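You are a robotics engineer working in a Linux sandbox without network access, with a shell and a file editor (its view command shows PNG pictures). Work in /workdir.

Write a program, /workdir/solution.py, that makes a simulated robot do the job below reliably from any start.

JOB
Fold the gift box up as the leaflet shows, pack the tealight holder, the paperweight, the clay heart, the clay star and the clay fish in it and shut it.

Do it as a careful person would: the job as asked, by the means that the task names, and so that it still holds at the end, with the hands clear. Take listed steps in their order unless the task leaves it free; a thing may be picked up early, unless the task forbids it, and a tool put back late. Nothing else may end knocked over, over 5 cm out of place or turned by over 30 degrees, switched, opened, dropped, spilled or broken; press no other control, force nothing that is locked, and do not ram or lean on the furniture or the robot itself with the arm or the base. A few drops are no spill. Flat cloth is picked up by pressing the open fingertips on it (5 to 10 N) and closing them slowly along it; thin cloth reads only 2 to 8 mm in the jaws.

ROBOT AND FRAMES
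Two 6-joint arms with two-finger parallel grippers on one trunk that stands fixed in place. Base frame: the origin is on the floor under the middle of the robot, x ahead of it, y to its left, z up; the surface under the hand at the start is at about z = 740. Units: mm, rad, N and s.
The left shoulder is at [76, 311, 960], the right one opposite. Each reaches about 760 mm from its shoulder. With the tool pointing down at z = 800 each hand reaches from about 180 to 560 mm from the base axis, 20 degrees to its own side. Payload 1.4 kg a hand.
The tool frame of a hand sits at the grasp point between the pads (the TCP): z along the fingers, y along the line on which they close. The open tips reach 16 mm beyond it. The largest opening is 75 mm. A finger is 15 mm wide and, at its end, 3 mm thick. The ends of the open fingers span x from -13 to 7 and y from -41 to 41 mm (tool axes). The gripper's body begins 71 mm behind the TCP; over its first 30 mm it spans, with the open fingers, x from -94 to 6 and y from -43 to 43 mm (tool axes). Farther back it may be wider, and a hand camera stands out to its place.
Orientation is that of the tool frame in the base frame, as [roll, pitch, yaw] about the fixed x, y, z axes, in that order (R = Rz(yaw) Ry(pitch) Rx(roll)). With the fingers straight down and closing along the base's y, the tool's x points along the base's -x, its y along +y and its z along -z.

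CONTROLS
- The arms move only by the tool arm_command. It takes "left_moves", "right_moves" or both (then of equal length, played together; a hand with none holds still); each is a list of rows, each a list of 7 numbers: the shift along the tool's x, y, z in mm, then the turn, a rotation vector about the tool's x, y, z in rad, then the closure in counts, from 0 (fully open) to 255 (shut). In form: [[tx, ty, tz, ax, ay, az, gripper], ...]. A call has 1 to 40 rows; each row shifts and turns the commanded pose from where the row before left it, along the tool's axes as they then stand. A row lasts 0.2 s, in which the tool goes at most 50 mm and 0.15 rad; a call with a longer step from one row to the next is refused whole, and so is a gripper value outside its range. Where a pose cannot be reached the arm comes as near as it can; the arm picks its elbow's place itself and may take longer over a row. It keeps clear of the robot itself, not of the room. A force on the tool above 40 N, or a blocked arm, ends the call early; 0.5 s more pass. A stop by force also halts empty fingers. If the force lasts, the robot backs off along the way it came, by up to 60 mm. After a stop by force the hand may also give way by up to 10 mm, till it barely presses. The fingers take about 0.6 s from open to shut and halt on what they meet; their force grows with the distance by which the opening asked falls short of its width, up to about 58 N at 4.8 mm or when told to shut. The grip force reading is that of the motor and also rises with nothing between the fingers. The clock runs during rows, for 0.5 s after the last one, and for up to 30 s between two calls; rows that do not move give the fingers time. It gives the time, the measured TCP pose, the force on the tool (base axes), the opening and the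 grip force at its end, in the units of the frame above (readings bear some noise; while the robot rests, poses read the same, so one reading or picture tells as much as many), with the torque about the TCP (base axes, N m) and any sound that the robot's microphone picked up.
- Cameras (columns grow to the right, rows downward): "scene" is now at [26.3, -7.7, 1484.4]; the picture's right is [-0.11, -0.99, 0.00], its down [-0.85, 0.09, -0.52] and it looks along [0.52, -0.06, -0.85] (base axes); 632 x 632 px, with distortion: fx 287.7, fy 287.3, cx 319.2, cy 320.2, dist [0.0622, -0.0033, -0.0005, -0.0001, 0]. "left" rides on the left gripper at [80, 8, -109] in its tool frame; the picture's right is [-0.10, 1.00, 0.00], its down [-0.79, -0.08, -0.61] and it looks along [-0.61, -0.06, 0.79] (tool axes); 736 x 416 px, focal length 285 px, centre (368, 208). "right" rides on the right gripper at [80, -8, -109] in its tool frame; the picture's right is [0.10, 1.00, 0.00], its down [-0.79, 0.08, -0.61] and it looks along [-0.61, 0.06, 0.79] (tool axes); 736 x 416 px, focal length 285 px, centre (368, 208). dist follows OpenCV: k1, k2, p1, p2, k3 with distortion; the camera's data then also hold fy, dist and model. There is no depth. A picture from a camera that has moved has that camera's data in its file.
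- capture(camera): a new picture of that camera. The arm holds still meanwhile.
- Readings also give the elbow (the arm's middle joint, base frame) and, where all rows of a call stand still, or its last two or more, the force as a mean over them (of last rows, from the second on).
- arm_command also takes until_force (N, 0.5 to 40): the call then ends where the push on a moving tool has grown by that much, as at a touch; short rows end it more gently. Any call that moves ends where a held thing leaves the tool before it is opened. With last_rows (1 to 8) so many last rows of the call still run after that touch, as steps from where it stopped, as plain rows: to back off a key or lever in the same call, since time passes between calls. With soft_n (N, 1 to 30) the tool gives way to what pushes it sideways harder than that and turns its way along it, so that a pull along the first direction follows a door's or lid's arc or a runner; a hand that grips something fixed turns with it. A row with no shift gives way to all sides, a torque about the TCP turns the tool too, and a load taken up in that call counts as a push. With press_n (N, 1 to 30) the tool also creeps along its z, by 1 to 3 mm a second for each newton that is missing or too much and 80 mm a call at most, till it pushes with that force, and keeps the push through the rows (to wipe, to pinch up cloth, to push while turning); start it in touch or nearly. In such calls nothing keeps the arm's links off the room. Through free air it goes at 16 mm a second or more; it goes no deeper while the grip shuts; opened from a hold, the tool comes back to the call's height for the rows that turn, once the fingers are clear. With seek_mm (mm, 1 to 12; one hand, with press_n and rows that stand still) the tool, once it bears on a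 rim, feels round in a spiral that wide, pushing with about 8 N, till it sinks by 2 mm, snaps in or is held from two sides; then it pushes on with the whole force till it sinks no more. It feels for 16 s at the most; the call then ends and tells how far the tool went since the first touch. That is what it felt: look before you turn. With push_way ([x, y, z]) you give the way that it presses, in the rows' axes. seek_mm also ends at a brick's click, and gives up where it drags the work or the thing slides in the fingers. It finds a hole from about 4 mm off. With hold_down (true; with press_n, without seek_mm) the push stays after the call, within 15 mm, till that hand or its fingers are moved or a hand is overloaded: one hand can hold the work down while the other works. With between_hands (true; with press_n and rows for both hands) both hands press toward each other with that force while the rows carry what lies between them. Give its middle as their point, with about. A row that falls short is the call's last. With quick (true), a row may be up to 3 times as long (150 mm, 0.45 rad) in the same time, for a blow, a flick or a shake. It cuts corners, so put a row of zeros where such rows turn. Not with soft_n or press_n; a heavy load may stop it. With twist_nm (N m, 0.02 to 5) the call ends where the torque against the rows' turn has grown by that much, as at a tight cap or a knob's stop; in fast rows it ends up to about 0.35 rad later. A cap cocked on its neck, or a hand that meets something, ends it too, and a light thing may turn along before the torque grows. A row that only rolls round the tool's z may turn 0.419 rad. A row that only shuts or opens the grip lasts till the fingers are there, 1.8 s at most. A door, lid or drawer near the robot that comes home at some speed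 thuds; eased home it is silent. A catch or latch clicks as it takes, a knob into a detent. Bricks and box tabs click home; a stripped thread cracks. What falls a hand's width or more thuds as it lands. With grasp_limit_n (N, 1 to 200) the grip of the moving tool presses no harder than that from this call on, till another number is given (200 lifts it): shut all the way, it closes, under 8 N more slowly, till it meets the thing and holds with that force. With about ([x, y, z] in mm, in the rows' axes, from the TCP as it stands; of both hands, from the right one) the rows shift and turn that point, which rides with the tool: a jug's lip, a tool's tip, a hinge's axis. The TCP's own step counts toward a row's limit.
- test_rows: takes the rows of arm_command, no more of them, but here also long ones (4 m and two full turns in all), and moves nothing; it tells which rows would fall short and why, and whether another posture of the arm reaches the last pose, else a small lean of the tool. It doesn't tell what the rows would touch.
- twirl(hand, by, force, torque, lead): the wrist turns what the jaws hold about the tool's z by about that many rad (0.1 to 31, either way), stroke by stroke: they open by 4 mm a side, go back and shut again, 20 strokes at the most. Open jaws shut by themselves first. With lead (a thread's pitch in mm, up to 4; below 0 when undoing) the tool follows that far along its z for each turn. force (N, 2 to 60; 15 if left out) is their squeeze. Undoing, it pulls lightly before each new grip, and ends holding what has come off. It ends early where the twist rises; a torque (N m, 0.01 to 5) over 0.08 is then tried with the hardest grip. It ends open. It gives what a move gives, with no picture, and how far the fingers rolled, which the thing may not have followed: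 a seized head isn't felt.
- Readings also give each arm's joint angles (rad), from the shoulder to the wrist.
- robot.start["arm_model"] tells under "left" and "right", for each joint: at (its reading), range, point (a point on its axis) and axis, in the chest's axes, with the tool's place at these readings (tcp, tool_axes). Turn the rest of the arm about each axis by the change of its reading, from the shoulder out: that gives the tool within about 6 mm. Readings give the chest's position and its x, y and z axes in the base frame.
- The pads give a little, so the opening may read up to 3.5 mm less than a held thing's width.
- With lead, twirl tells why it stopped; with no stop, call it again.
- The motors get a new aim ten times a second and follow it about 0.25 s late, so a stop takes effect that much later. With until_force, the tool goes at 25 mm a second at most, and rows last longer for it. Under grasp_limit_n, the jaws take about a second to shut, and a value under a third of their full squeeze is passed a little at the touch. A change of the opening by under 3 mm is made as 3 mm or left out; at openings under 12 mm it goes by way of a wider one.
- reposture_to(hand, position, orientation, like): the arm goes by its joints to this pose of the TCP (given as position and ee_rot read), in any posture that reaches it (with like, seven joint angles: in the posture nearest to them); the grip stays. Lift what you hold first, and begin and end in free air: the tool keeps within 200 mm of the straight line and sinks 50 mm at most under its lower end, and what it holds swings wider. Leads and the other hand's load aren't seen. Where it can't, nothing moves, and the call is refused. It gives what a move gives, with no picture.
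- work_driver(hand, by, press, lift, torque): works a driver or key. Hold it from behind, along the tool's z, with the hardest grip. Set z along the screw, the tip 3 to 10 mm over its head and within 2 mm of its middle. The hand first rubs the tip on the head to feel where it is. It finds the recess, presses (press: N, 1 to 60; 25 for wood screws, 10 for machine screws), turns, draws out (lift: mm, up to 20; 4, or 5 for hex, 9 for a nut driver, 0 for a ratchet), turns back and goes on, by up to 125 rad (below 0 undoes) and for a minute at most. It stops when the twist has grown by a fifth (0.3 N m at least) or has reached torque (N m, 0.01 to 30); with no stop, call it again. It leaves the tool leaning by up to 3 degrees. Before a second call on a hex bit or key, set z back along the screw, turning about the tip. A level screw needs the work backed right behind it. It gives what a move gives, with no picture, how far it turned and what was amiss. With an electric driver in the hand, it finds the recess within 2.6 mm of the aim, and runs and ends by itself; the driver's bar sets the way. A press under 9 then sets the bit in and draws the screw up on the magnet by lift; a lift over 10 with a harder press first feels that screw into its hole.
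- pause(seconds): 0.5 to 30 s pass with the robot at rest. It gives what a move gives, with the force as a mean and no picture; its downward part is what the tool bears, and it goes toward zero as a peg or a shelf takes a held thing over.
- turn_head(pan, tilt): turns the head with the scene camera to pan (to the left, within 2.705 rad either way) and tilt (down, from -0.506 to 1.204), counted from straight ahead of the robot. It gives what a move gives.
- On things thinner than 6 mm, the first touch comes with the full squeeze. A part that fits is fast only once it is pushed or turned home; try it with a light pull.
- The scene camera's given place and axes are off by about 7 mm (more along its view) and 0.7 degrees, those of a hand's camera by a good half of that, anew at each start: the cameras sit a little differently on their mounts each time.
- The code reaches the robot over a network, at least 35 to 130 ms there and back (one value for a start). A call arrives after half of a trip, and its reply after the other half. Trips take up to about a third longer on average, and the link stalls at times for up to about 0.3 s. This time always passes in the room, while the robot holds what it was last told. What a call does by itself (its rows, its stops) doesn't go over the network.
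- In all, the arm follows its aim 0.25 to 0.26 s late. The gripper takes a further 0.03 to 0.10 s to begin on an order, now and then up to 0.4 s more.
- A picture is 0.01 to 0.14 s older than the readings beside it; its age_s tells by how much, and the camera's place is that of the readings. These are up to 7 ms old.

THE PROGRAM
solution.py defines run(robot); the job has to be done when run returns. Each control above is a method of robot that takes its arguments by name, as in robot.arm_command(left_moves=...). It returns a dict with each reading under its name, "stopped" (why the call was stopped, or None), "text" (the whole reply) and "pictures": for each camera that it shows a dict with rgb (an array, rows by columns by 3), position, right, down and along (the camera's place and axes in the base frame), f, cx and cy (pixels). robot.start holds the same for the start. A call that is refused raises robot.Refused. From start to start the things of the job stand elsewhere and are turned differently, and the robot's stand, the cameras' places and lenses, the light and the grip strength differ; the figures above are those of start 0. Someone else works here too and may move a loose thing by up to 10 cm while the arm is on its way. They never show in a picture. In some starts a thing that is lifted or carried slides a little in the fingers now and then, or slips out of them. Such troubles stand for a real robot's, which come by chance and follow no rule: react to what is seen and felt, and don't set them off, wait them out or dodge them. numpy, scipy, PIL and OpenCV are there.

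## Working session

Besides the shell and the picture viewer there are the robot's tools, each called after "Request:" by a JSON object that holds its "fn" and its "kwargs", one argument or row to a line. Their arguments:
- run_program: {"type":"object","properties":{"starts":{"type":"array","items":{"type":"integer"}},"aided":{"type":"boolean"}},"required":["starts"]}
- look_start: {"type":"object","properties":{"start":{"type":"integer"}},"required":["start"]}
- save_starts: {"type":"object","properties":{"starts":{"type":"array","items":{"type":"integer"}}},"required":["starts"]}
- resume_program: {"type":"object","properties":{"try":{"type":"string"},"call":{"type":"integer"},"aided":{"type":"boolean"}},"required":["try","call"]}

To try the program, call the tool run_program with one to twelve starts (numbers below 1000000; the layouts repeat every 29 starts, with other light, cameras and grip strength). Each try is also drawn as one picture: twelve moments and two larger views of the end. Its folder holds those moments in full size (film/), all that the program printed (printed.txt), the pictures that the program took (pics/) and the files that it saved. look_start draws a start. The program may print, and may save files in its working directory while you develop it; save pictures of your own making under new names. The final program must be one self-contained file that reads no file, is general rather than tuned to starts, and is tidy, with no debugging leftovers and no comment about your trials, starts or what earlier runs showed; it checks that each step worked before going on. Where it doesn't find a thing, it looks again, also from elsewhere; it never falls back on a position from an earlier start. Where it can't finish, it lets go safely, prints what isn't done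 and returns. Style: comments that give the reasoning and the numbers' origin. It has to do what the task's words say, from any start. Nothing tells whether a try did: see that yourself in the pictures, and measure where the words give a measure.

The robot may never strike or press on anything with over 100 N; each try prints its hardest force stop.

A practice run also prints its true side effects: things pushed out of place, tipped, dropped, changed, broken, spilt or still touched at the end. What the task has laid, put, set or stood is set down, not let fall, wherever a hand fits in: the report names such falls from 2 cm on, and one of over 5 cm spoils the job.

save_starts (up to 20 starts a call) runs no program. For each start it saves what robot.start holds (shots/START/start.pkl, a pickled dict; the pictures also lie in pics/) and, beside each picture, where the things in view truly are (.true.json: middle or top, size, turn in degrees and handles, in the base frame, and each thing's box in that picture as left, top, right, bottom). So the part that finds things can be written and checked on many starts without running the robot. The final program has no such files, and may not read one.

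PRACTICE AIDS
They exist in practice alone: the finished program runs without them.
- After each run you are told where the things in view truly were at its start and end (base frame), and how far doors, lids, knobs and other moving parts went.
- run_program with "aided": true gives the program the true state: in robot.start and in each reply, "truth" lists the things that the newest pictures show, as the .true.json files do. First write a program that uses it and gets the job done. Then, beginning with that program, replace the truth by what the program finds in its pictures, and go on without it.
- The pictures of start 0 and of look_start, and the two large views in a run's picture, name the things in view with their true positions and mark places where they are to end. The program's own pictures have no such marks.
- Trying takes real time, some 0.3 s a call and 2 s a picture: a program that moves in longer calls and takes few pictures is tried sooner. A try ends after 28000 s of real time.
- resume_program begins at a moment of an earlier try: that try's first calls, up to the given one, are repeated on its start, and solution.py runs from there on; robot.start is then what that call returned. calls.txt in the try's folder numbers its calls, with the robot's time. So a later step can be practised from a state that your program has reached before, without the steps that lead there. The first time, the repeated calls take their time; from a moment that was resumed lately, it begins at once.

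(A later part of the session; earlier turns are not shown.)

```bash
cd /workdir; cat src/4pack.py; cat dev/s dev/o tmp/ed.py; cat tmp/mock.py
```

```text
# ------------------------------------------------------------------ the items

# Places on the box's floor. They keep within 79 mm of the middle across, for the lid's wings,
# and leave a lane at the front for the finger that holds the box down.
SLOTS = {"clay fish": (0, -33), "tealight holder": (-51, -42), "paperweight": (50, -42),
         "clay heart": (-50, 30), "clay star": (50, 30)}
GRIP = 20.0          # N; the items weigh about 1 N


def width_of(item, facing):
    """The ends (mm from its middle) of what the pads meet of an item when the tool's x has that azimuth."""
    along, across = (item.footprint @ about("z", facing)[:2, :2]).T
    across = across[np.abs(along) < 9]
    return across.min() - 1, across.max() + 1


def fits(x, y, spare=0):
    """Whether points on the box's floor leave room for the lid's wings and flap, and for the back ears."""
    return np.abs(x).max() < 85 - spare and -78 + spare < y.min() and y.max() < 73 - spare


def item_balls(item):
    return as_balls(item.middle + np.c_[item.footprint[::9], np.full(len(item.footprint[::9]), 13)], 3)


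class Packer(Station):
    def obstacles(self, name=None):
        return np.vstack([self.card_balls(), *(item_balls(item) for other, item in self.items.items() if other != name)])

    def grasps(self, name, arms):
        """Plans to take an item, best first. The jaws hold surest where it is narrowest; the hand leans,
        about the line on which they close, only to reach far."""
        item, plans, obstacles = self.items[name], [], self.obstacles(name)
        ends = {facing: width_of(item, facing) for facing in range(0, 360, 12)}
        narrowest = min(b - a for a, b in ends.values())
        for arm in arms:
            for facing, (a, b) in ends.items():
                for lean in (0, -15, 18, 35, 48) if b - a < 64 else ():
                    axes = about("z", facing) @ stance(0, lean)
                    # The fingers reach 5 mm past the item's middle and keep 3 mm off what it lies on.
                    middle = item.middle + about("z", facing) @ [0, (a + b) / 2, 8.5 + abs(lean) / 16]
                    grasp = Aim(frame(axes, middle - axes @ [0, 0, TIP_Z - 5]), min(OPEN, b - a + 18))
                    joints, miss = arm.solve(grasp.pose)
                    if miss < .5:
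                        balls = arm.balls(joints, grasp.opening)
                        margin = min(self.margin(arm, [grasp, raised(grasp, 50)]), apart(balls, obstacles) + 10)
                        dislike = .8 * max(0, b - a - narrowest - 2) + .2 * abs(lean) + abs(joints[5])
                        plans.append(Plan(margin, min(margin, 18) - dislike, arm, (grasp, b - a)))
        return sorted((plan for plan in plans if plan.margin > 3), key=lambda plan: -plan.score)

    def placing(self, name, plan, place):
        """The best Aim that sets a held item down at a place, turned about the upright; or None."""
        item, arm, (grasp, width), obstacles = self.items[name], plan.arm, plan.parts, self.obstacles(name)
        roll, card, options = arm.solve(grasp.pose)[0][5], self.card_balls(), []
        for degrees in range(0, 360, 10):
            motion = frame(about("z", degrees), place) @ frame(origin=-item.middle)
            aim, body = Aim(motion @ grasp.pose, min(OPEN, width + 9)), item_balls(item)
            body[:, :3] = carry(motion, body[:, :3])
            x, y, _ = carry(inv(self.box), body[:, :3]).T
            # The fish has to lie along the box, as it is longer than its slot is wide.
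            if apart(body, obstacles) < -3 or self.on_floor(place) and (not fits(x, y, 3) or name == "clay fish" and np.ptp(x) > 38):
                continue
            joints, miss = arm.solve(aim.pose)
            # An item may be brushed, but a back ear that is pushed out would block the back wall.
            hand = arm.balls(joints, aim.opening)
            margin = miss < .5 and min(self.margin(arm, [aim, raised(aim, 60)]), apart(hand, obstacles) + 8, apart(hand, card))
            if margin > 3:
                options.append((min(margin, 14) - abs(joints[5] - roll) - (name == "clay fish") * np.ptp(x) / 3, degrees, aim))
        return max(options)[2] if options else None

    def slots(self, name):
        """Places in the box: the item's own and, should that be taken, the free ones next to it."""
        others = self.obstacles(name)
        spots = sorted(product(range(-54, 55, 6), range(-42, 43, 6)), key=lambda spot: norm(np.subtract(spot, SLOTS[name])))
        places = [carry(self.box, [*spot, CARD]) for spot in [SLOTS[name]] + spots]
        reach = 13 if name == "clay fish" else np.sqrt(ITEMS[name][1] / np.pi)
        places = [place for place in places if apart(as_balls([place + 13 * UP], reach), others) > -1]
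        return places[:1] + places[4:40:7]

    def free_places(self, name, arm, outline):
        """The best place on the table in easy reach, off the outline and off the other things."""
        others = np.array([item.middle for other, item in self.items.items() if other != name] + [np.zeros(3)])
        places = [np.array([x, y * arm.side, TABLE]) for x in range(270, 560, 15) for y in range(200, 580, 15)]
        places = [place for place in places if self.table.inside(place) > 50 and cdist([place], others).min() > 80
                  and self.table.off_leaflet(as_balls([place], 0)) > 100
                  and cv2.pointPolygonTest(outline, tuple(place[:2]), True) < -75]
        return sorted(places, key=lambda place: norm(place[:2] - [380, 380 * arm.side]) + .3 * norm(place - self.items[name].middle))[:1]

    def plan_move(self, name, plans, outline, boxed):
        """One of the grasps and where it leads: into the box if that is asked and can be done, else to a free place."""
        good = [plan for plan in plans[:12] if plan.score > plans[0].score - 8]
        options = list(product(self.slots(name), good)) if boxed else []
        for place, plan in options + [(place, plan) for plan in plans[:14:2] for place in self.free_places(name, plan.arm, outline)]:
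            aim = self.placing(name, plan, place)
            if aim:
                return plan, aim
        raise Trouble(f"there is no way to move the {name}")

    def rake(self, name):
        """Hooks an item that is too far away to be grasped by its far upper edge, and draws it toward the arm.
        A shut hand on its side can lean farther than an open one, and so reaches farther."""
        item, obstacles, plans = self.items[name], self.obstacles(name), []
        arm = self.left if item.middle[1] > 0 else self.right
        outward = np.degrees(np.arctan2(*(item.middle - arm.points[0])[1::-1]))
        for swing, facing, lean, past in product((0, -20, 20), (90, 270), (50, 56, 62), (15, 9)):
            axes, back = about("z", outward + swing) @ stance(facing, -lean), -about("z", outward + swing)[:, 0]
            hook = item.middle + (width_of(item, outward + swing + 90)[0] - past) * back + (ITEMS[name][0] - 7) * UP
            aims = [Aim(frame(axes, hook + way * back - axes @ TIP), 0) for way in (0, 30, 60, 95)]
            pull = [pushing(aims[0], -1.5 * UP)] + [pushing(aim, 2 * back - 1.5 * UP) for aim in aims[1:]]
            plan = self.rate(arm, [[raised(aims[0], 40), aims[0]], pull], lean / 5 + abs(swing) / 5 - past / 2)
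            room = apart(as_balls([item.middle + 13 * UP + way * back for way in (40, 60, 85)], 25), obstacles)
            plans.append(plan._replace(score=plan.score + min(0, room, apart(self.swept(arm, aims), obstacles))))
        margin, _, _, (near, pull) = max(plans, key=lambda plan: plan.score)
        log("  rake", name, item.middle, margin, near[0].pose[:3, 2])  # DEV
        if margin < 3:
            raise Trouble(f"the {name} is out of reach")
        self.travel(arm, near[0])
        # The stretched arm is slow to arrive.
        self.move(arm, near[:1] * 8 + near[1:] * 5 + pull, 7)
        note(self, "raked", arm, pull[-1])  # DEV
        self.let_go(arm)

    def shift(self, name, outline, boxed=False):
        """Takes an item into the box, or off the outline. The hand's camera checks it from just above."""
        plans = self.grasps(name, self.arms.values())
        if not plans or plans[0].margin < 8 and norm((self.items[name].middle - plans[0].arm.points[0])[:2]) > 600:
            return self.rake(name)
        plan, place = self.plan_move(name, plans, outline, boxed)
        arm = plan.arm
        for attempt in range(5):
            hover = raised(plan.parts[0], 45)._replace(opening=OPEN)
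            self.travel(arm, hover)
            before = self.items[name].middle
            item = self.find(self.view(arm), name, before)
            if item is None:
                raise Trouble(f"the {name} is no longer where it was")
            self.items[name] = item
            plan, place = self.plan_move(name, self.grasps(name, [arm]), outline, boxed)
            log("  item", name, arm.name, item.middle, (item.middle - before), round(len(item.footprint) * 2.25 / ITEMS[name][1], 2), round(plan.parts[1]), round(plan.margin), plan.parts[0].pose[:3, 2], true_item(self, name))  # DEV
            way = inv(hover.pose) @ raised(plan.parts[0], 45).pose
            if norm(way[:3, 3]) < 15 and norm(turn_of(way)) < .5 or attempt > 1 and norm(item.middle - before) < 4:
                break
        grasp, width = plan.parts
        self.travel(arm, raised(grasp, 45))
        self.move(arm, [raised(grasp, 22), grasp], 9)
        self.play({arm: [grasp._replace(opening=0)] * 5}, grasp_limit_n=GRIP)
        log("  held", arm.gap, arm.squeeze, arm.miss(grasp))  # DEV
        if not width - 14 < arm.gap < min(width + 14, grasp.opening - 2):
            self.move(arm, [grasp] * 4 + [raised(grasp, 45)], 12)
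            raise Trouble(f"the jaws did not get the {name}")
        try:
            self.move(arm, raised(grasp, 30)._replace(opening=0), 10, carrying=True)
            for _ in range(3):
                self.bring(arm, place)
                if not (boxed and self.box_moved()):
                    break
                self.travel(arm, Aim(self.rest(arm), 0), loaded=True)
                self.parked.add(arm)
                self.look()
                self.items[name] = item
                place = self.plan_move(name, [plan], self.outline(self.box), boxed)[1]
            self.set_down(arm, place)
        except Trouble:
            # An item that is still held goes back to where it was, so that it does not fall.
            if arm.opening == 0 and arm.gap > 10:
                self.bring(arm, grasp)
                self.set_down(arm, grasp)
            raise

    def bring(self, arm, place):
        self.travel(arm, raised(place, 62 if self.on_floor(place.pose[:3, 3]) else 30)._replace(opening=0), loaded=True)
        if arm.gap < 10:
            raise Trouble("the item has slipped out of the jaws")

    def set_down(self, arm, place):
        """A light push makes sure that the item stands before the jaws open."""
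        down, place = pushing(place._replace(opening=0), -2 * UP), place._replace(opening=min(OPEN, arm.gap + 11))
        self.move(arm, [raised(down, 20), down], 8, carrying=True)
        log("  down", arm.gap, arm.miss(place))  # DEV
        self.move(arm, [place] * 5 + [raised(place, 25), raised(place, 60)], 12)

    def search(self, name):
        """Looks for an item that the scene camera does not show, with the hands' cameras."""
        for arm in (self.right, self.left):
            for x, y in ((330, 440), (450, 420), (480, 200), (330, 180), (400, 0)):
                aim = Aim(frame(stance(180, -15), [x, y * arm.side, TABLE + 170]), OPEN)
                if self.margin(arm, [aim]) > 3:
                    self.travel(arm, aim)
                    item = self.find(self.view(arm), name)
                    if item:
                        self.items[name] = item
                        return
            self.park(arm)
        raise Trouble(f"the {name} is not in sight")

    def outline(self, *poses):
        """The part of the table that the blank covers at these poses."""
        return cv2.convexHull(np.vstack([carry(pose, rims(self.angles))[:, :2] for pose in poses]).astype(np.float32))

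    def clear_table(self, *poses):
        """Moves the items away that lie within a finger's room of the blank at these poses."""
        for _ in range(9):
            outline = self.outline(self.box, *poses)
            near = [name for name, item in self.items.items()
                    if cv2.pointPolygonTest(outline, tuple(item.middle[:2]), True) > -52 and not self.on_floor(item.middle)]
            if not near:
                return
            self.attempt(lambda: self.shift(near[0], outline))
        raise Trouble("the items could not be got out of the way")

    def attempt(self, action, guesses=({},)):
        """Does something and looks at what came of it."""
        self.safely(action)
        self.safely(self.park)
        self.regain()
        self.look(guesses)

    def packed(self, name):
        return name in self.items and fits(*carry(inv(self.box), item_balls(self.items[name])[:, :3]).T[:2])

    def pack(self, name):
        def action():
            if name not in self.items:
                self.search(name)
            if not self.packed(name):
                self.shift(name, self.outline(self.box), boxed=True)

        for _ in range(6):
            if self.packed(name):
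                return
            self.attempt(action)
        if not self.packed(name):
            raise Trouble(f"the {name} is not in the box")
#!/usr/bin/env python
"""s RUN: one summary per start"""
import sys, glob, re
for d in sorted(glob.glob(f'/workdir/runs/{sys.argv[1]}*'), key=lambda d: int(d.split('start')[1])):
    try: L = open(d + '/out.txt').read().split('\n')
    except OSError: print(d, 'no log'); continue
    out, step, looks, times = [], None, {}, ''
    for l in L:
        m = re.match(r'== (\d+) .*call (\d+), (\d+) s, real (\d+), near (-?\d+)', l)
        if m:
            if int(m[5]) < 0: out.append(f'{step}:near{m[5]}')
            step = int(m[1]); looks[step] = 0; times = f'{m[3]}s/{m[4]}r'
        elif l.startswith(' look'):
            looks[step] += 1
            e = re.search(r'err \[ *(-?[\d.]+) +(-?[\d.]+) *\] (-?[\d.]+)', l)
            if e and (max(abs(float(e[1])), abs(float(e[2]))) > 3 or abs(float(e[3])) > 2.5): out.append(f'{step}:err{e[1]},{e[2]},{e[3]}')
        elif l.startswith('TROUBLE'): out.append(f'{step}:T[{l[8:48]}]')
        elif '!! miss' in l: out.append(f'{step}:miss')
        elif 'thud' in l: out.append(f'{step}:thud')
        elif 'left the tool' in l: out.append(f'{step}:left')
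        elif l.startswith('== '): out.append(l[3:130])
    o = []
    for x in out:
        if o and o[-1][0] == x: o[-1][1] += 1
        else: o.append([x, 1])
    usual = {3: 1, 4: 1, 5: 2, 6: 2, 11: 5, 12: 2, 13: 2, 14: 2, 20: 2}
    print(d.split('_')[-1], times, 'looks', ' '.join(f'{k}:{v}' for k, v in looks.items() if k > 2 and v != usual.get(k, 1)), '|', ' '.join(x + (f'x{n}' if n > 1 else '') for x, n in o[:14] + o[14:][-1:]))
#!/bin/bash
# o [RUN]: dev log of the last (or given) run
if [ -n "$1" ]; then d=$(ls -d /workdir/runs/$1* | tail -1); else d=$(ls -d /workdir/runs/* | tail -1); fi; date +%H:%M; cat $d/out.txt; tail -8 $d/printed.txt

def sub(f,a,b,c=1):
    f='/workdir/src/'+f; s=open(f).read(); assert a in s,(f,a[:60]); open(f,'w').write(s.replace(a,b) if c==0 else s.replace(a,b,c))
def span(f,a,b,new):
    f='/workdir/src/'+f; s=open(f).read(); i=s.index(a); k=s.index(b,i) if b else len(s); open(f,'w').write(s[:i]+new+s[k:])
"""Offline dry run of the planners on all layouts: ideal arms, ideal outcomes."""
import sys, pickle, glob, json, time, traceback
src = ''.join(open(f).read() for f in sorted(glob.glob('/workdir/src/[1-6]*.py')))
OUT=[]
def log(*a): OUT.append(' '.join(str(x) for x in a))
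def note(*a,**k): pass
def changes(*a): return ''
def keep(*a): pass
def seen(*a): pass
def true_item(*a): return ''
exec(compile(src,'sol','exec')); open('/workdir/tmp/sol_cat.py','w').write(src)
np.set_printoptions(precision=1,suppress=True,linewidth=200)
LAY=pickle.load(open('/workdir/tmp/layouts2.pkl','rb'))
def shape(name,yaw):
    g=np.stack(np.meshgrid(*[np.arange(-40,40.1,1.5)]*2),-1).reshape(-1,2); x,y=g.T; r=np.hypot(x,y); t=np.arctan2(y,x)
    m={'tealight holder':r<27.5,'paperweight':r<24.5,'clay heart':(r<22),'clay star':r<19+6*np.cos(5*t),'clay fish':(x/31)**2+(y/14)**2<1}[name]
    return g[m]@about('z',yaw)[:2,:2].T
class Fake:
    class Refused(Exception): pass
    def __init__(s,start): s.start=start; s.t=0; s.n=0; s.held={}
    def rep(s,rows=0):
        s.t+=.5+.2*rows; s.n+=1
        r=dict(time=s.t,text='time',stopped=None)
        for a in s.job.arms.values():
            p=a.chain(a.aim_joints)[0]; n=a.name
            gap=max(a.opening,s.held.get(a,0))
            r.update({n+'_joint angles':np.insert(a.aim_joints,2,0),n+'_position':p[:3,3],n+'_ee_rot':Rotation.from_matrix(p[:3,:3]).as_euler('xyz'),n+'_finger_gap':gap,n+'_ft_force':[0,0,0],n+'_finger_force':10*(gap>a.opening)})
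        return r
    def arm_command(s,left_moves=(),right_moves=(),**k):
        assert max(len(left_moves),len(right_moves))<=40
        if k.get('grasp_limit_n')==9: log('  rows',len(left_moves),len(right_moves))
        return s.rep(max(len(left_moves),len(right_moves)))
    def pause(s,seconds): s.t+=seconds; return s.rep()
    def turn_head(s,**k): return s.rep()
    def reposture_to(s,**k): return s.rep()
class M(Job):
    def survey(s):
        v=View(s.robot.start['pictures']['scene']); f=find_blank(v); L=s.L
        s.box=on_table(L['box'][0],L['box'][1],np.radians(L['box'][2]))
        s.table=Table.__new__(Table); s.table.rim=np.array(s.table.cells([(L['edge'],-620),(L['edge'],620),(L['edge']+560,620),(L['edge']+560,-620)]),np.float32)
        s.table.leaflet=on_table(L['leaf'],np.mean(L['leafy']),0); s.table.half_width=212
        s.items={k:Item(np.array([p[0],p[1],TABLE]),shape(k,p[2])) for k,p in L['items'].items()}
        s.park()
    def calibrate(s,arm):
        for pose in s.viewpoints(arm): s.travel(arm,Aim(pose,OPEN))
        s.park(arm)
    def look(s,g=None): s.park()
    def box_moved(s): return False
    def rake(s,name):
        super().rake(name); i=s.items[name]; a=s.left if i.middle[1]>0 else s.right; s.items[name]=i._replace(middle=i.middle+70*unit((a.points[0]-i.middle)*[1,1,0])); s.last=None; log('  SLIDE rake',name)
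    def picture(s,c): return None
    def view(s,a=None): return None
    def find(s,view,name,near=None): return s.items[name]
    def pinch(s,name,level):
        s.robot.held={a:58 if name=='top' else length_of(name) for a in s.arms.values()}; s.robot.held={a:v+8 for a,v in s.robot.held.items()}
        s.robot.held={(s.right if name in ('far wing','flap') else s.left):s.robot.held[s.left]}
        try: super().pinch(name,level)
        finally: s.robot.held={}
        s.angles[name]=9
    def arc(s,name,angle,*a): super().arc(name,angle,*a); s.angles[name]={150:84,158:93,95:52}.get(angle,88)
    def fold_ear(s,ear):
        s.ear=ear; super().fold_ear(ear)
    def attempt(s,action,g=({},)):
        super().attempt(action,g)
        if getattr(s,'ear',None) in g[0]: s.angles[s.ear]=85
    def prise_top(s): super().prise_top(); s.angles.update(top=32,inner=8)
    def crease_top(s): super().crease_top(); s.angles.update(top=80,inner=12)
    def hoist_front(s): super().hoist_front(); s.angles.update(front=24)
    def roll_front(s): super().roll_front(); s.angles.update(front=89,top=88,inner=91); s.clicked=True
    def shut_lid(s,a): super().shut_lid(a)
    def slide(s,goal):
        log('  SLIDE',goal[:2,3]); b=s.box; super().slide(goal)
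        for k,i in s.items.items():
            if i.middle[2]>TABLE: s.items[k]=i._replace(middle=carry(goal@inv(b),i.middle))
    def plan_move(s,name,*a):
        s.last=r=super().plan_move(name,*a); s.robot.held={r[0].arm:r[0].parts[1]}; return r
    def shift(s,name,outline,boxed=False):
        try: super().shift(name,outline,boxed)
        finally: s.robot.held={}
        if not s.last: return
        plan,place=s.last; m=place.pose@inv(plan.parts[0].pose); i=s.items[name]
        s.items[name]=Item(carry(m,i.middle),i.footprint@m[:2,:2].T); log('  SHIFT',name,i.middle[:2],'->',s.items[name].middle[:2],'tilt',round(np.degrees(np.arccos(min(1,-place.pose[2,2])))))
RealView=View
def View(p,c=None): return RealView(p,c) if p is not None else None
def print(*a): log('PRINT',*a)
import builtins
def go(n,verbose,upto=None,skip=()):
    OUT.clear(); f=Fake(pickle.load(open(f'/workdir/shots/{n}/start.pkl','rb'))); j=M(f); f.job=j; j.L=LAY[n]; t0=time.time()
    try:
        for i,(name,step) in list(enumerate(j.steps()))[:upto]:
            if i in skip: continue
            log(f'== {i} {name} t {f.t:.0f} calls {f.n} cpu {time.time()-t0:.0f} near {getattr(j,"nearest",0):.0f}'); j.nearest=999; step()
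        res='OK'
    except Trouble as e: res=f'FAIL at {name}: {e}'
    except Exception: res=traceback.format_exc()[-700:]
    builtins.print(n,LAY[n]['box'],LAY[n]['edge'],LAY[n]['leaf'],res,f't {f.t:.0f} cpu {time.time()-t0:.0f}',flush=True)
    for l in OUT:
        if verbose or any(k in l for k in ('SLIDE','TROUBLE','!!','near -')) or 'SHIFT' in l and not l.endswith('tilt 0'): builtins.print('   ',l,flush=True)
    return j
if __name__=='__main__':
    v=sys.argv[1]=='v'
    for n in sys.argv[2:]: go(int(n),v)
```

```bash
cd /workdir; dev/s 080; ls runs/080_start290 | head -50; grep -n -i -E "slip|thud|left the tool|TROUBLE" runs/080*/out.txt | cut -c1-220 | head -50
```

```text
start290 1651s/2166r looks 4:6 5:4 12:3 13:4 19:2 | 4:left 4:T[the item has slipped out of the jaws] 4:T[the jaws did not get the clay star] 11:leftx2 19:left 19:T[the item has slipped out of the jaws] DONE call 602 real 2356
start293 1606s/2048r looks 4:4 5:4 6:3 11:7 12:3 13:3 20:6 | 11:left 20:T[the lid has sprung open]x4 FAILED Trouble('could not shut the lid')
start294 1554s/2025r looks 4:4 5:5 6:3 10:3 13:4 17:2 20:6 | 4:left 4:T[stopped in row 3 (left hand): the held t] 11:left FAILED Trouble('could not shut the lid')
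start295 1294s/1539r looks 4:2 13:4 15:2 | 6:T[stopped in row 24 (right hand): the forc] 11:left DONE call 499 real 1708
start300 1360s/1719r looks 4:2 6:3 16:2 19:3 | 11:leftx3 19:T[the jaws did not get the clay star]x2 DONE call 513 real 1919
start302 1266s/1614r looks 4:2 6:3 | 11:leftx2 DONE call 493 real 1789
start305 3s/5r looks  | FAILED Trouble('stopped in row 16 (left hand): the arm was blocked; the commanded pose is now the measured one')
start306 1286s/1573r looks 4:3 10:2 13:3 20:8 | 2:miss 11:leftx2 11:err-5.,0.8,0.4 20:T[stopped in row 8 (right hand): the arm w] 20:T[the lid has sprung open]x4 FAILED Trouble('could not shut the lid')
start309 1243s/1557r looks 5:3 20:6 | 11:left 20:T[the lid has sprung open]x4 FAILED Trouble('could not shut the lid')
start310 1367s/1681r looks 4:4 5:3 15:2 20:6 | 11:leftx2 20:T[the lid has sprung open]x4 FAILED Trouble('could not shut the lid')
start312 1323s/1600r looks 4:3 13:4 20:3 | 11:leftx2 DONE call 505 real 1807
start317 1346s/1673r looks 4:4 6:3 11:6 13:3 | 11:leftx2 DONE call 534 real 1865
calls.txt
film
film.png
log.pkl
out.txt
pics
printed.txt
solution.py
state_0.pkl
state_1.pkl
state_10.pkl
state_11.pkl
state_12.pkl
state_13.pkl
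state_14.pkl
state_15.pkl
state_16.pkl
state_17.pkl
state_18.pkl
state_19.pkl
state_2.pkl
state_20.pkl
state_21.pkl
state_3.pkl
state_4.pkl
state_5.pkl
state_6.pkl
state_7.pkl
state_8.pkl
state_9.pkl
runs/080_start290/out.txt:33:  !! 135.7 stopped in row 1 (right hand): the held thing left the tool; the commanded pose is now the measured one []
runs/080_start290/out.txt:34:TROUBLE the item has slipped out of the jaws
runs/080_start290/out.txt:43:TROUBLE the jaws did not get the clay star
runs/080_start290/out.txt:197:  !! 920.3 stopped in row 2 (left hand): the held thing left the tool; the commanded pose is now the measured one []
runs/080_start290/out.txt:205:  !! 929.0 stopped in row 3 (left hand): the held thing left the tool; the commanded pose is now the measured one []
runs/080_start290/out.txt:327:  !! 1572.8 stopped in row 9 (right hand): the held thing left the tool; the commanded pose is now the measured one []
runs/080_start290/out.txt:328:TROUBLE the item has slipped out of the jaws
runs/080_start293/out.txt:236:  !! 1036.9 stopped in row 1 (left hand): the held thing left the tool; the commanded pose is now the measured one []
runs/080_start293/out.txt:355:TROUBLE the lid has sprung open
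runs/080_start293/out.txt:357:TROUBLE the lid has sprung open
runs/080_start293/out.txt:359:TROUBLE the lid has sprung open
runs/080_start293/out.txt:361:TROUBLE the lid has sprung open
runs/080_start293/out.txt:363:== FAILED Trouble('could not shut the lid')
runs/080_start294/out.txt:34:  !! 130.3 stopped in row 3 (left hand): the held thing left the tool; the commanded pose is now the measured one []
runs/080_start294/out.txt:35:TROUBLE stopped in row 3 (left hand): the held thing left the tool; the commanded pose is now the measured one
runs/080_start294/out.txt:219:  !! 970.4 stopped in row 3 (left hand): the held thing left the tool; the commanded pose is now the measured one []
runs/080_start294/out.txt:374:== FAILED Trouble('could not shut the lid')
runs/080_start295/out.txt:69:TROUBLE stopped in row 24 (right hand): the force on the tool passed its limit at 40 N (the readings are from after the stop); the commanded pose is now the measured one
runs/080_start295/out.txt:172:  !! 698.9 stopped in row 2 (left hand): the held thing left the tool; the commanded pose is now the measured one []
runs/080_start300/out.txt:183:  !! 769.4 stopped in row 2 (left hand): the held thing left the tool; the commanded pose is now the measured one []
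runs/080_start300/out.txt:189:  !! 775.6 stopped in row 2 (left hand): the held thing left the tool; the commanded pose is now the measured one []
runs/080_start300/out.txt:192:  !! 781.3 stopped in row 13 (left hand): the held thing left the tool; the commanded pose is now the measured one ['heard: click, click']
runs/080_start300/out.txt:278:TROUBLE the jaws did not get the clay star
runs/080_start300/out.txt:282:TROUBLE the jaws did not get the clay star
runs/080_start302/out.txt:190:  !! 768.6 stopped in row 2 (left hand): the held thing left the tool; the commanded pose is now the measured one []
runs/080_start302/out.txt:193:  !! 773.1 stopped in row 7 (left hand): the held thing left the tool; the commanded pose is now the measured one []
runs/080_start305/out.txt:9:== FAILED Trouble('stopped in row 16 (left hand): the arm was blocked; the commanded pose is now the measured one')
runs/080_start306/out.txt:178:  !! 764.1 stopped in row 2 (left hand): the held thing left the tool; the commanded pose is now the measured one []
runs/080_start306/out.txt:181:  !! 770.3 stopped in row 15 (left hand): the held thing left the tool; the commanded pose is now the measured one []
runs/080_start306/out.txt:280:TROUBLE stopped in row 8 (right hand): the arm was blocked (hand on something outside); the commanded pose is now the measured one
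runs/080_start306/out.txt:303:TROUBLE the lid has sprung open
runs/080_start306/out.txt:305:TROUBLE the lid has sprung open
runs/080_start306/out.txt:307:TROUBLE the lid has sprung open
runs/080_start306/out.txt:309:TROUBLE the lid has sprung open
runs/080_start306/out.txt:311:== FAILED Trouble('could not shut the lid')
runs/080_start309/out.txt:174:  !! 745.7 stopped in row 3 (left hand): the held thing left the tool; the commanded pose is now the measured one []
runs/080_start309/out.txt:286:TROUBLE the lid has sprung open
runs/080_start309/out.txt:288:TROUBLE the lid has sprung open
runs/080_start309/out.txt:290:TROUBLE the lid has sprung open
runs/080_start309/out.txt:292:TROUBLE the lid has sprung open
runs/080_start309/out.txt:294:== FAILED Trouble('could not shut the lid')
runs/080_start310/out.txt:183:  !! 842.2 stopped in row 2 (left hand): the held thing left the tool; the commanded pose is now the measured one []
runs/080_start310/out.txt:186:  !! 847.1 stopped in row 8 (left hand): the held thing left the tool; the commanded pose is now the measured one []
runs/080_start310/out.txt:299:TROUBLE the lid has sprung open
runs/080_start310/out.txt:301:TROUBLE the lid has sprung open
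runs/080_start310/out.txt:303:TROUBLE the lid has sprung open
runs/080_start310/out.txt:305:TROUBLE the lid has sprung open
runs/080_start310/out.txt:307:== FAILED Trouble('could not shut the lid')
runs/080_start312/out.txt:168:  !! 745.8 stopped in row 3 (left hand): the held thing left the tool; the commanded pose is now the measured one []
runs/080_start312/out.txt:171:  !! 751.4 stopped in row 12 (left hand): the held thing left the tool; the commanded pose is now the measured one []
```

View /workdir/start0/pics/000_scene.png

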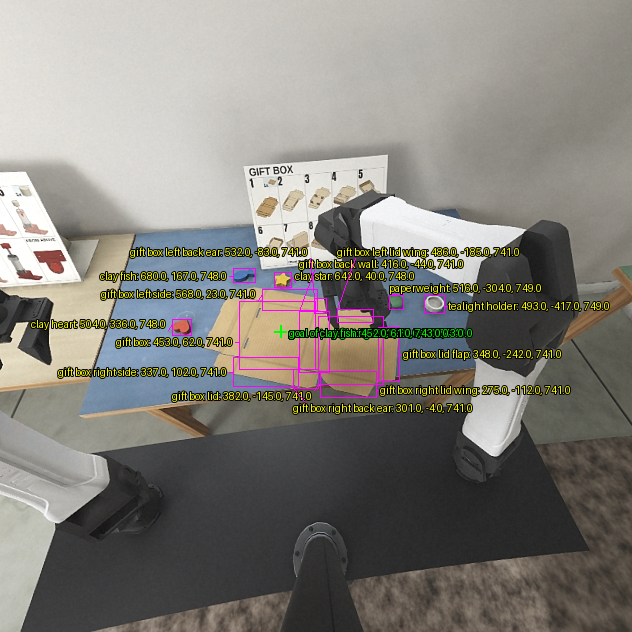

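```bash
cd /workdir; ls tmp/*.png | head -50; ls runs | head -12; ls runs/00[1-4]*/pics | head -40
```

```text
tmp/leaf.png
tmp/leaf2.png
tmp/m.png
tmp/m0.png
tmp/m1.png
tmp/m2.png
002_start1
004_start13
005_start18
006_start18
006_start28
007_start18
008_start18
009_start18
010_start18
011_start18
012_start18
013_start18
runs/002_start1/pics:
000_left.json
000_left.png
000_right.json
000_right.png
000_scene.json
000_scene.png

runs/004_start13/pics:
000_left.json
000_left.png
000_right.json
000_right.png
000_scene.json
000_scene.png
005_left.json
005_left.png
009_left.json
009_left.png
014_left.json
014_left.png
017_left.json
017_left.png
023_left.json
023_left.png
026_left.json
026_left.png
032_left.json
032_left.png
035_left.json
035_left.png
040_left.json
040_left.png
041_scene.json
041_scene.png
```

```bash
cd /workdir; sed -n 28,48p runs/080_start290/out.txt | cut -c1-200; sed -n 320,335p runs/080_start290/out.txt | cut -c1-200; sed -n 28,42p runs/080_start294/out.txt | cut -c1-200;  sed -n 272,290p runs/080_start300/out.txt | cut -c1-200
```

```text
== 4 slide the blank into reach (call 47, 116 s, real 163, near 999)
  item paperweight right [ 512.6 -306.2  740. ] [0.  1.1 0. ] 0.86 48 31 [ 0.  0. -1.] err [-2.5 -0.6]
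  held 47.7 16.9 [-0.6 -0.1 -1.9]
  lead left 3 [0. 0. 0.] [ 0.1 -0.3 -0.4]
  lead right 168 [0. 0. 0.] [ 9.1 -0.3 -1.6]
  !! 135.7 stopped in row 1 (right hand): the held thing left the tool; the commanded pose is now the measured one []
TROUBLE the item has slipped out of the jaws
 look 145 box [452.1  60.4] -19.3 err [ 0. -0.] -0.3 fit 0.001 
  item paperweight right [ 513.4 -300.5  740. ] [0.6 0.1 0. ] 0.86 47 31 [ 0.  0. -1.] err [-1.7 -0.9]
  held 46.3 16.8 [-0.5  0.3 -1.4]
  down 46.3 [ 0.6 -0.4 -1.3]
 look 173 box [452.1  60.4] -19.3 err [ 0. -0.] -0.3 fit 0.001 
  item clay star left [640.6  37.6 740. ] [-1.9  1.3  0. ] 1.4 51 30 [ 0.7 -0.3 -0.7] err [-0.6 -0.8]
    hover l miss [ 2.3 -1.8  5.9]  gap 69.0 0.2   
  held 31.3 17.5 [ 1.1 -0.1 -0.8]
TROUBLE the jaws did not get the clay star
 look 206 box [452.1  60.4] -19.3 err [ 0. -0.] -0.3 fit 0.000 
  item clay star right [659.1  36.1 740. ] [4.6 3.  0. ] 0.85 49 16 [ 0.7  0.3 -0.7] err [7.  1.7]
  held 47.1 17.2 [-0.2 -0.7 -0.2]
  lead right 68 [0. 0. 0.] [ 1.9 -0.2 -1.5]
  down 47.1 [ 0.6  0.5 -1.4]
  down 44.1 [-0.4  1.   2.8]
 look 1521 box [383.    6.3] -1.3 err [-1.1 -0.1] -0.3 fit 0.000 
== 19 pack the clay star (call 537, 1521 s, real 1986, near 349)
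  item clay star right [ 416.5 -482.3  740. ] [1.2 1.8 0. ] 1.17 50 48 [ 0.  0. -1.] err [-0.7 -2.6]
  held 50.7 16.4 [ 2.  -0.3 -1. ]
  lead left 4 [0. 0. 0.] [-1.   0.3 -0.4]
  lead right 440 [0. 0. 0.] [ 7.9 -1.2 -0.7]
  !! 1572.8 stopped in row 9 (right hand): the held thing left the tool; the commanded pose is now the measured one []
TROUBLE the item has slipped out of the jaws
 look 1582 box [383.    6.3] -1.3 err [-1.1 -0.1] -0.3 fit 0.000 
  item clay star right [ 469.2 -407.3  740. ] [-0.1  0.7  0. ] 1.15 49 41 [ 0.  0. -1.] err [ 0.1 -1.7]
  held 47.5 16.6 [ 0.7 -0.7 -0.1]
  down 47.5 [3.6 1.2 0.7]
 look 1651 box [383.    6.4] -1.3 err [-1.1 -0. ] -0.3 fit 0.000 
== 20 shut the box (call 562, 1651 s, real 2166, near 315)
  plan right 27.8 20.0 [ 0.4  0.4 -0.8] (12, array([-12.2,   6.1,   5.4]))
 look 111 box [493.  118.6] 23.7 err [0. 0.] 0.7 fit 0.000 
== 4 slide the blank into reach (call 46, 111 s, real 148, near 999)
  item clay fish left [501.9 381.4 740. ] [ 2.6 -0.1  0. ] 1.29 37 24 [ 0.  0. -1.] err [-1.1  0.8]
  held 32.6 15.6 [ 0.4 -0.3 -0.2]
  lead left 1 [0. 0. 0.] [ 8.7  2.4 -0.7]
  lead right 5 [0. 0. 0.] [ 0.3  0.9 -0.1]
  !! 130.3 stopped in row 3 (left hand): the held thing left the tool; the commanded pose is now the measured one []
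TROUBLE stopped in row 3 (left hand): the held thing left the tool; the commanded pose is now the measured one
 look 137 box [493.  118.6] 23.7 err [-0.  0.] 0.7 fit 0.000 
  item tealight holder right [ 475.3 -324.3  740. ] [0.8 0.4 0. ] 1.05 58 37 [ 0.  0. -1.] err [ 5.3 -0.9]
  held 54.2 15.7 [ 0.6 -0.4  1. ]
  down 54.2 [-1.8 -1.1  0.4]
 look 163 box [493.  118.6] 23.7 err [0. 0.] 0.7 fit 0.000 
  lead right 90 [ -4.8  -2.9 -11.5] [ 4.4  2.1 10.5]
  lead right 88 [ -4.9  -2.7 -10.2] [5.  2.1 8.7]
  held 41.6 17.6 [ 1.1 -1.4 -1.8]
  down 41.3 [ 1.6 -1.6 -5.4]
 look 1259 box [394.   18.3] 1.1 err [-0.1 -0.6] 0.1 fit 0.002 
== 19 pack the clay star (call 441, 1259 s, real 1594, near 373)
  item clay star left [698.2 288.3 740. ] [-4.   1.9  0. ] 1.11 39 35 [ 0.7  0.2 -0.7] err [-5.9 -1.6]
  held 50.5 18.7 [-0.8  0.7 -5. ]
TROUBLE the jaws did not get the clay star
 look 1289 box [394.   18.3] 1.1 err [-0.1 -0.6] 0.1 fit 0.002 no: fish
  item clay star left [700.2 292.7 740. ] [-1.9  3.   0. ] 1.12 41 34 [ 0.7  0.2 -0.7] err [-3.9 -1.2]
  held 50.5 19.2 [-1.3 -0.3 -3.2]
TROUBLE the jaws did not get the clay star
 look 1320 box [394.   18.3] 1.1 err [-0.1 -0.6] 0.1 fit 0.002 no: fish
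  item clay star left [700.8 293.5 740. ] [-2.3  1.2  0. ] 1.2 50 34 [ 0.7 -0.  -0.7] err [-4.4 -3.4]
    hover l miss [2.  1.8 6.3]  gap 68.0 0.1   
  held 45.9 17.7 [-1.6  0.2 -3.1]
  down 45.9 [ 0.1  0.9 -4. ]
 look 1360 box [394.   18.3] 1.1 err [-0.1 -0.6] 0.1 fit 0.002 no: fish
== 20 shut the box (call 473, 1360 s, real 1719, near 335)
  plan right 36.0 20.0 [ 0.4  0.5 -0.8] (16, array([ 2.8, 16.1,  5.4]))
```

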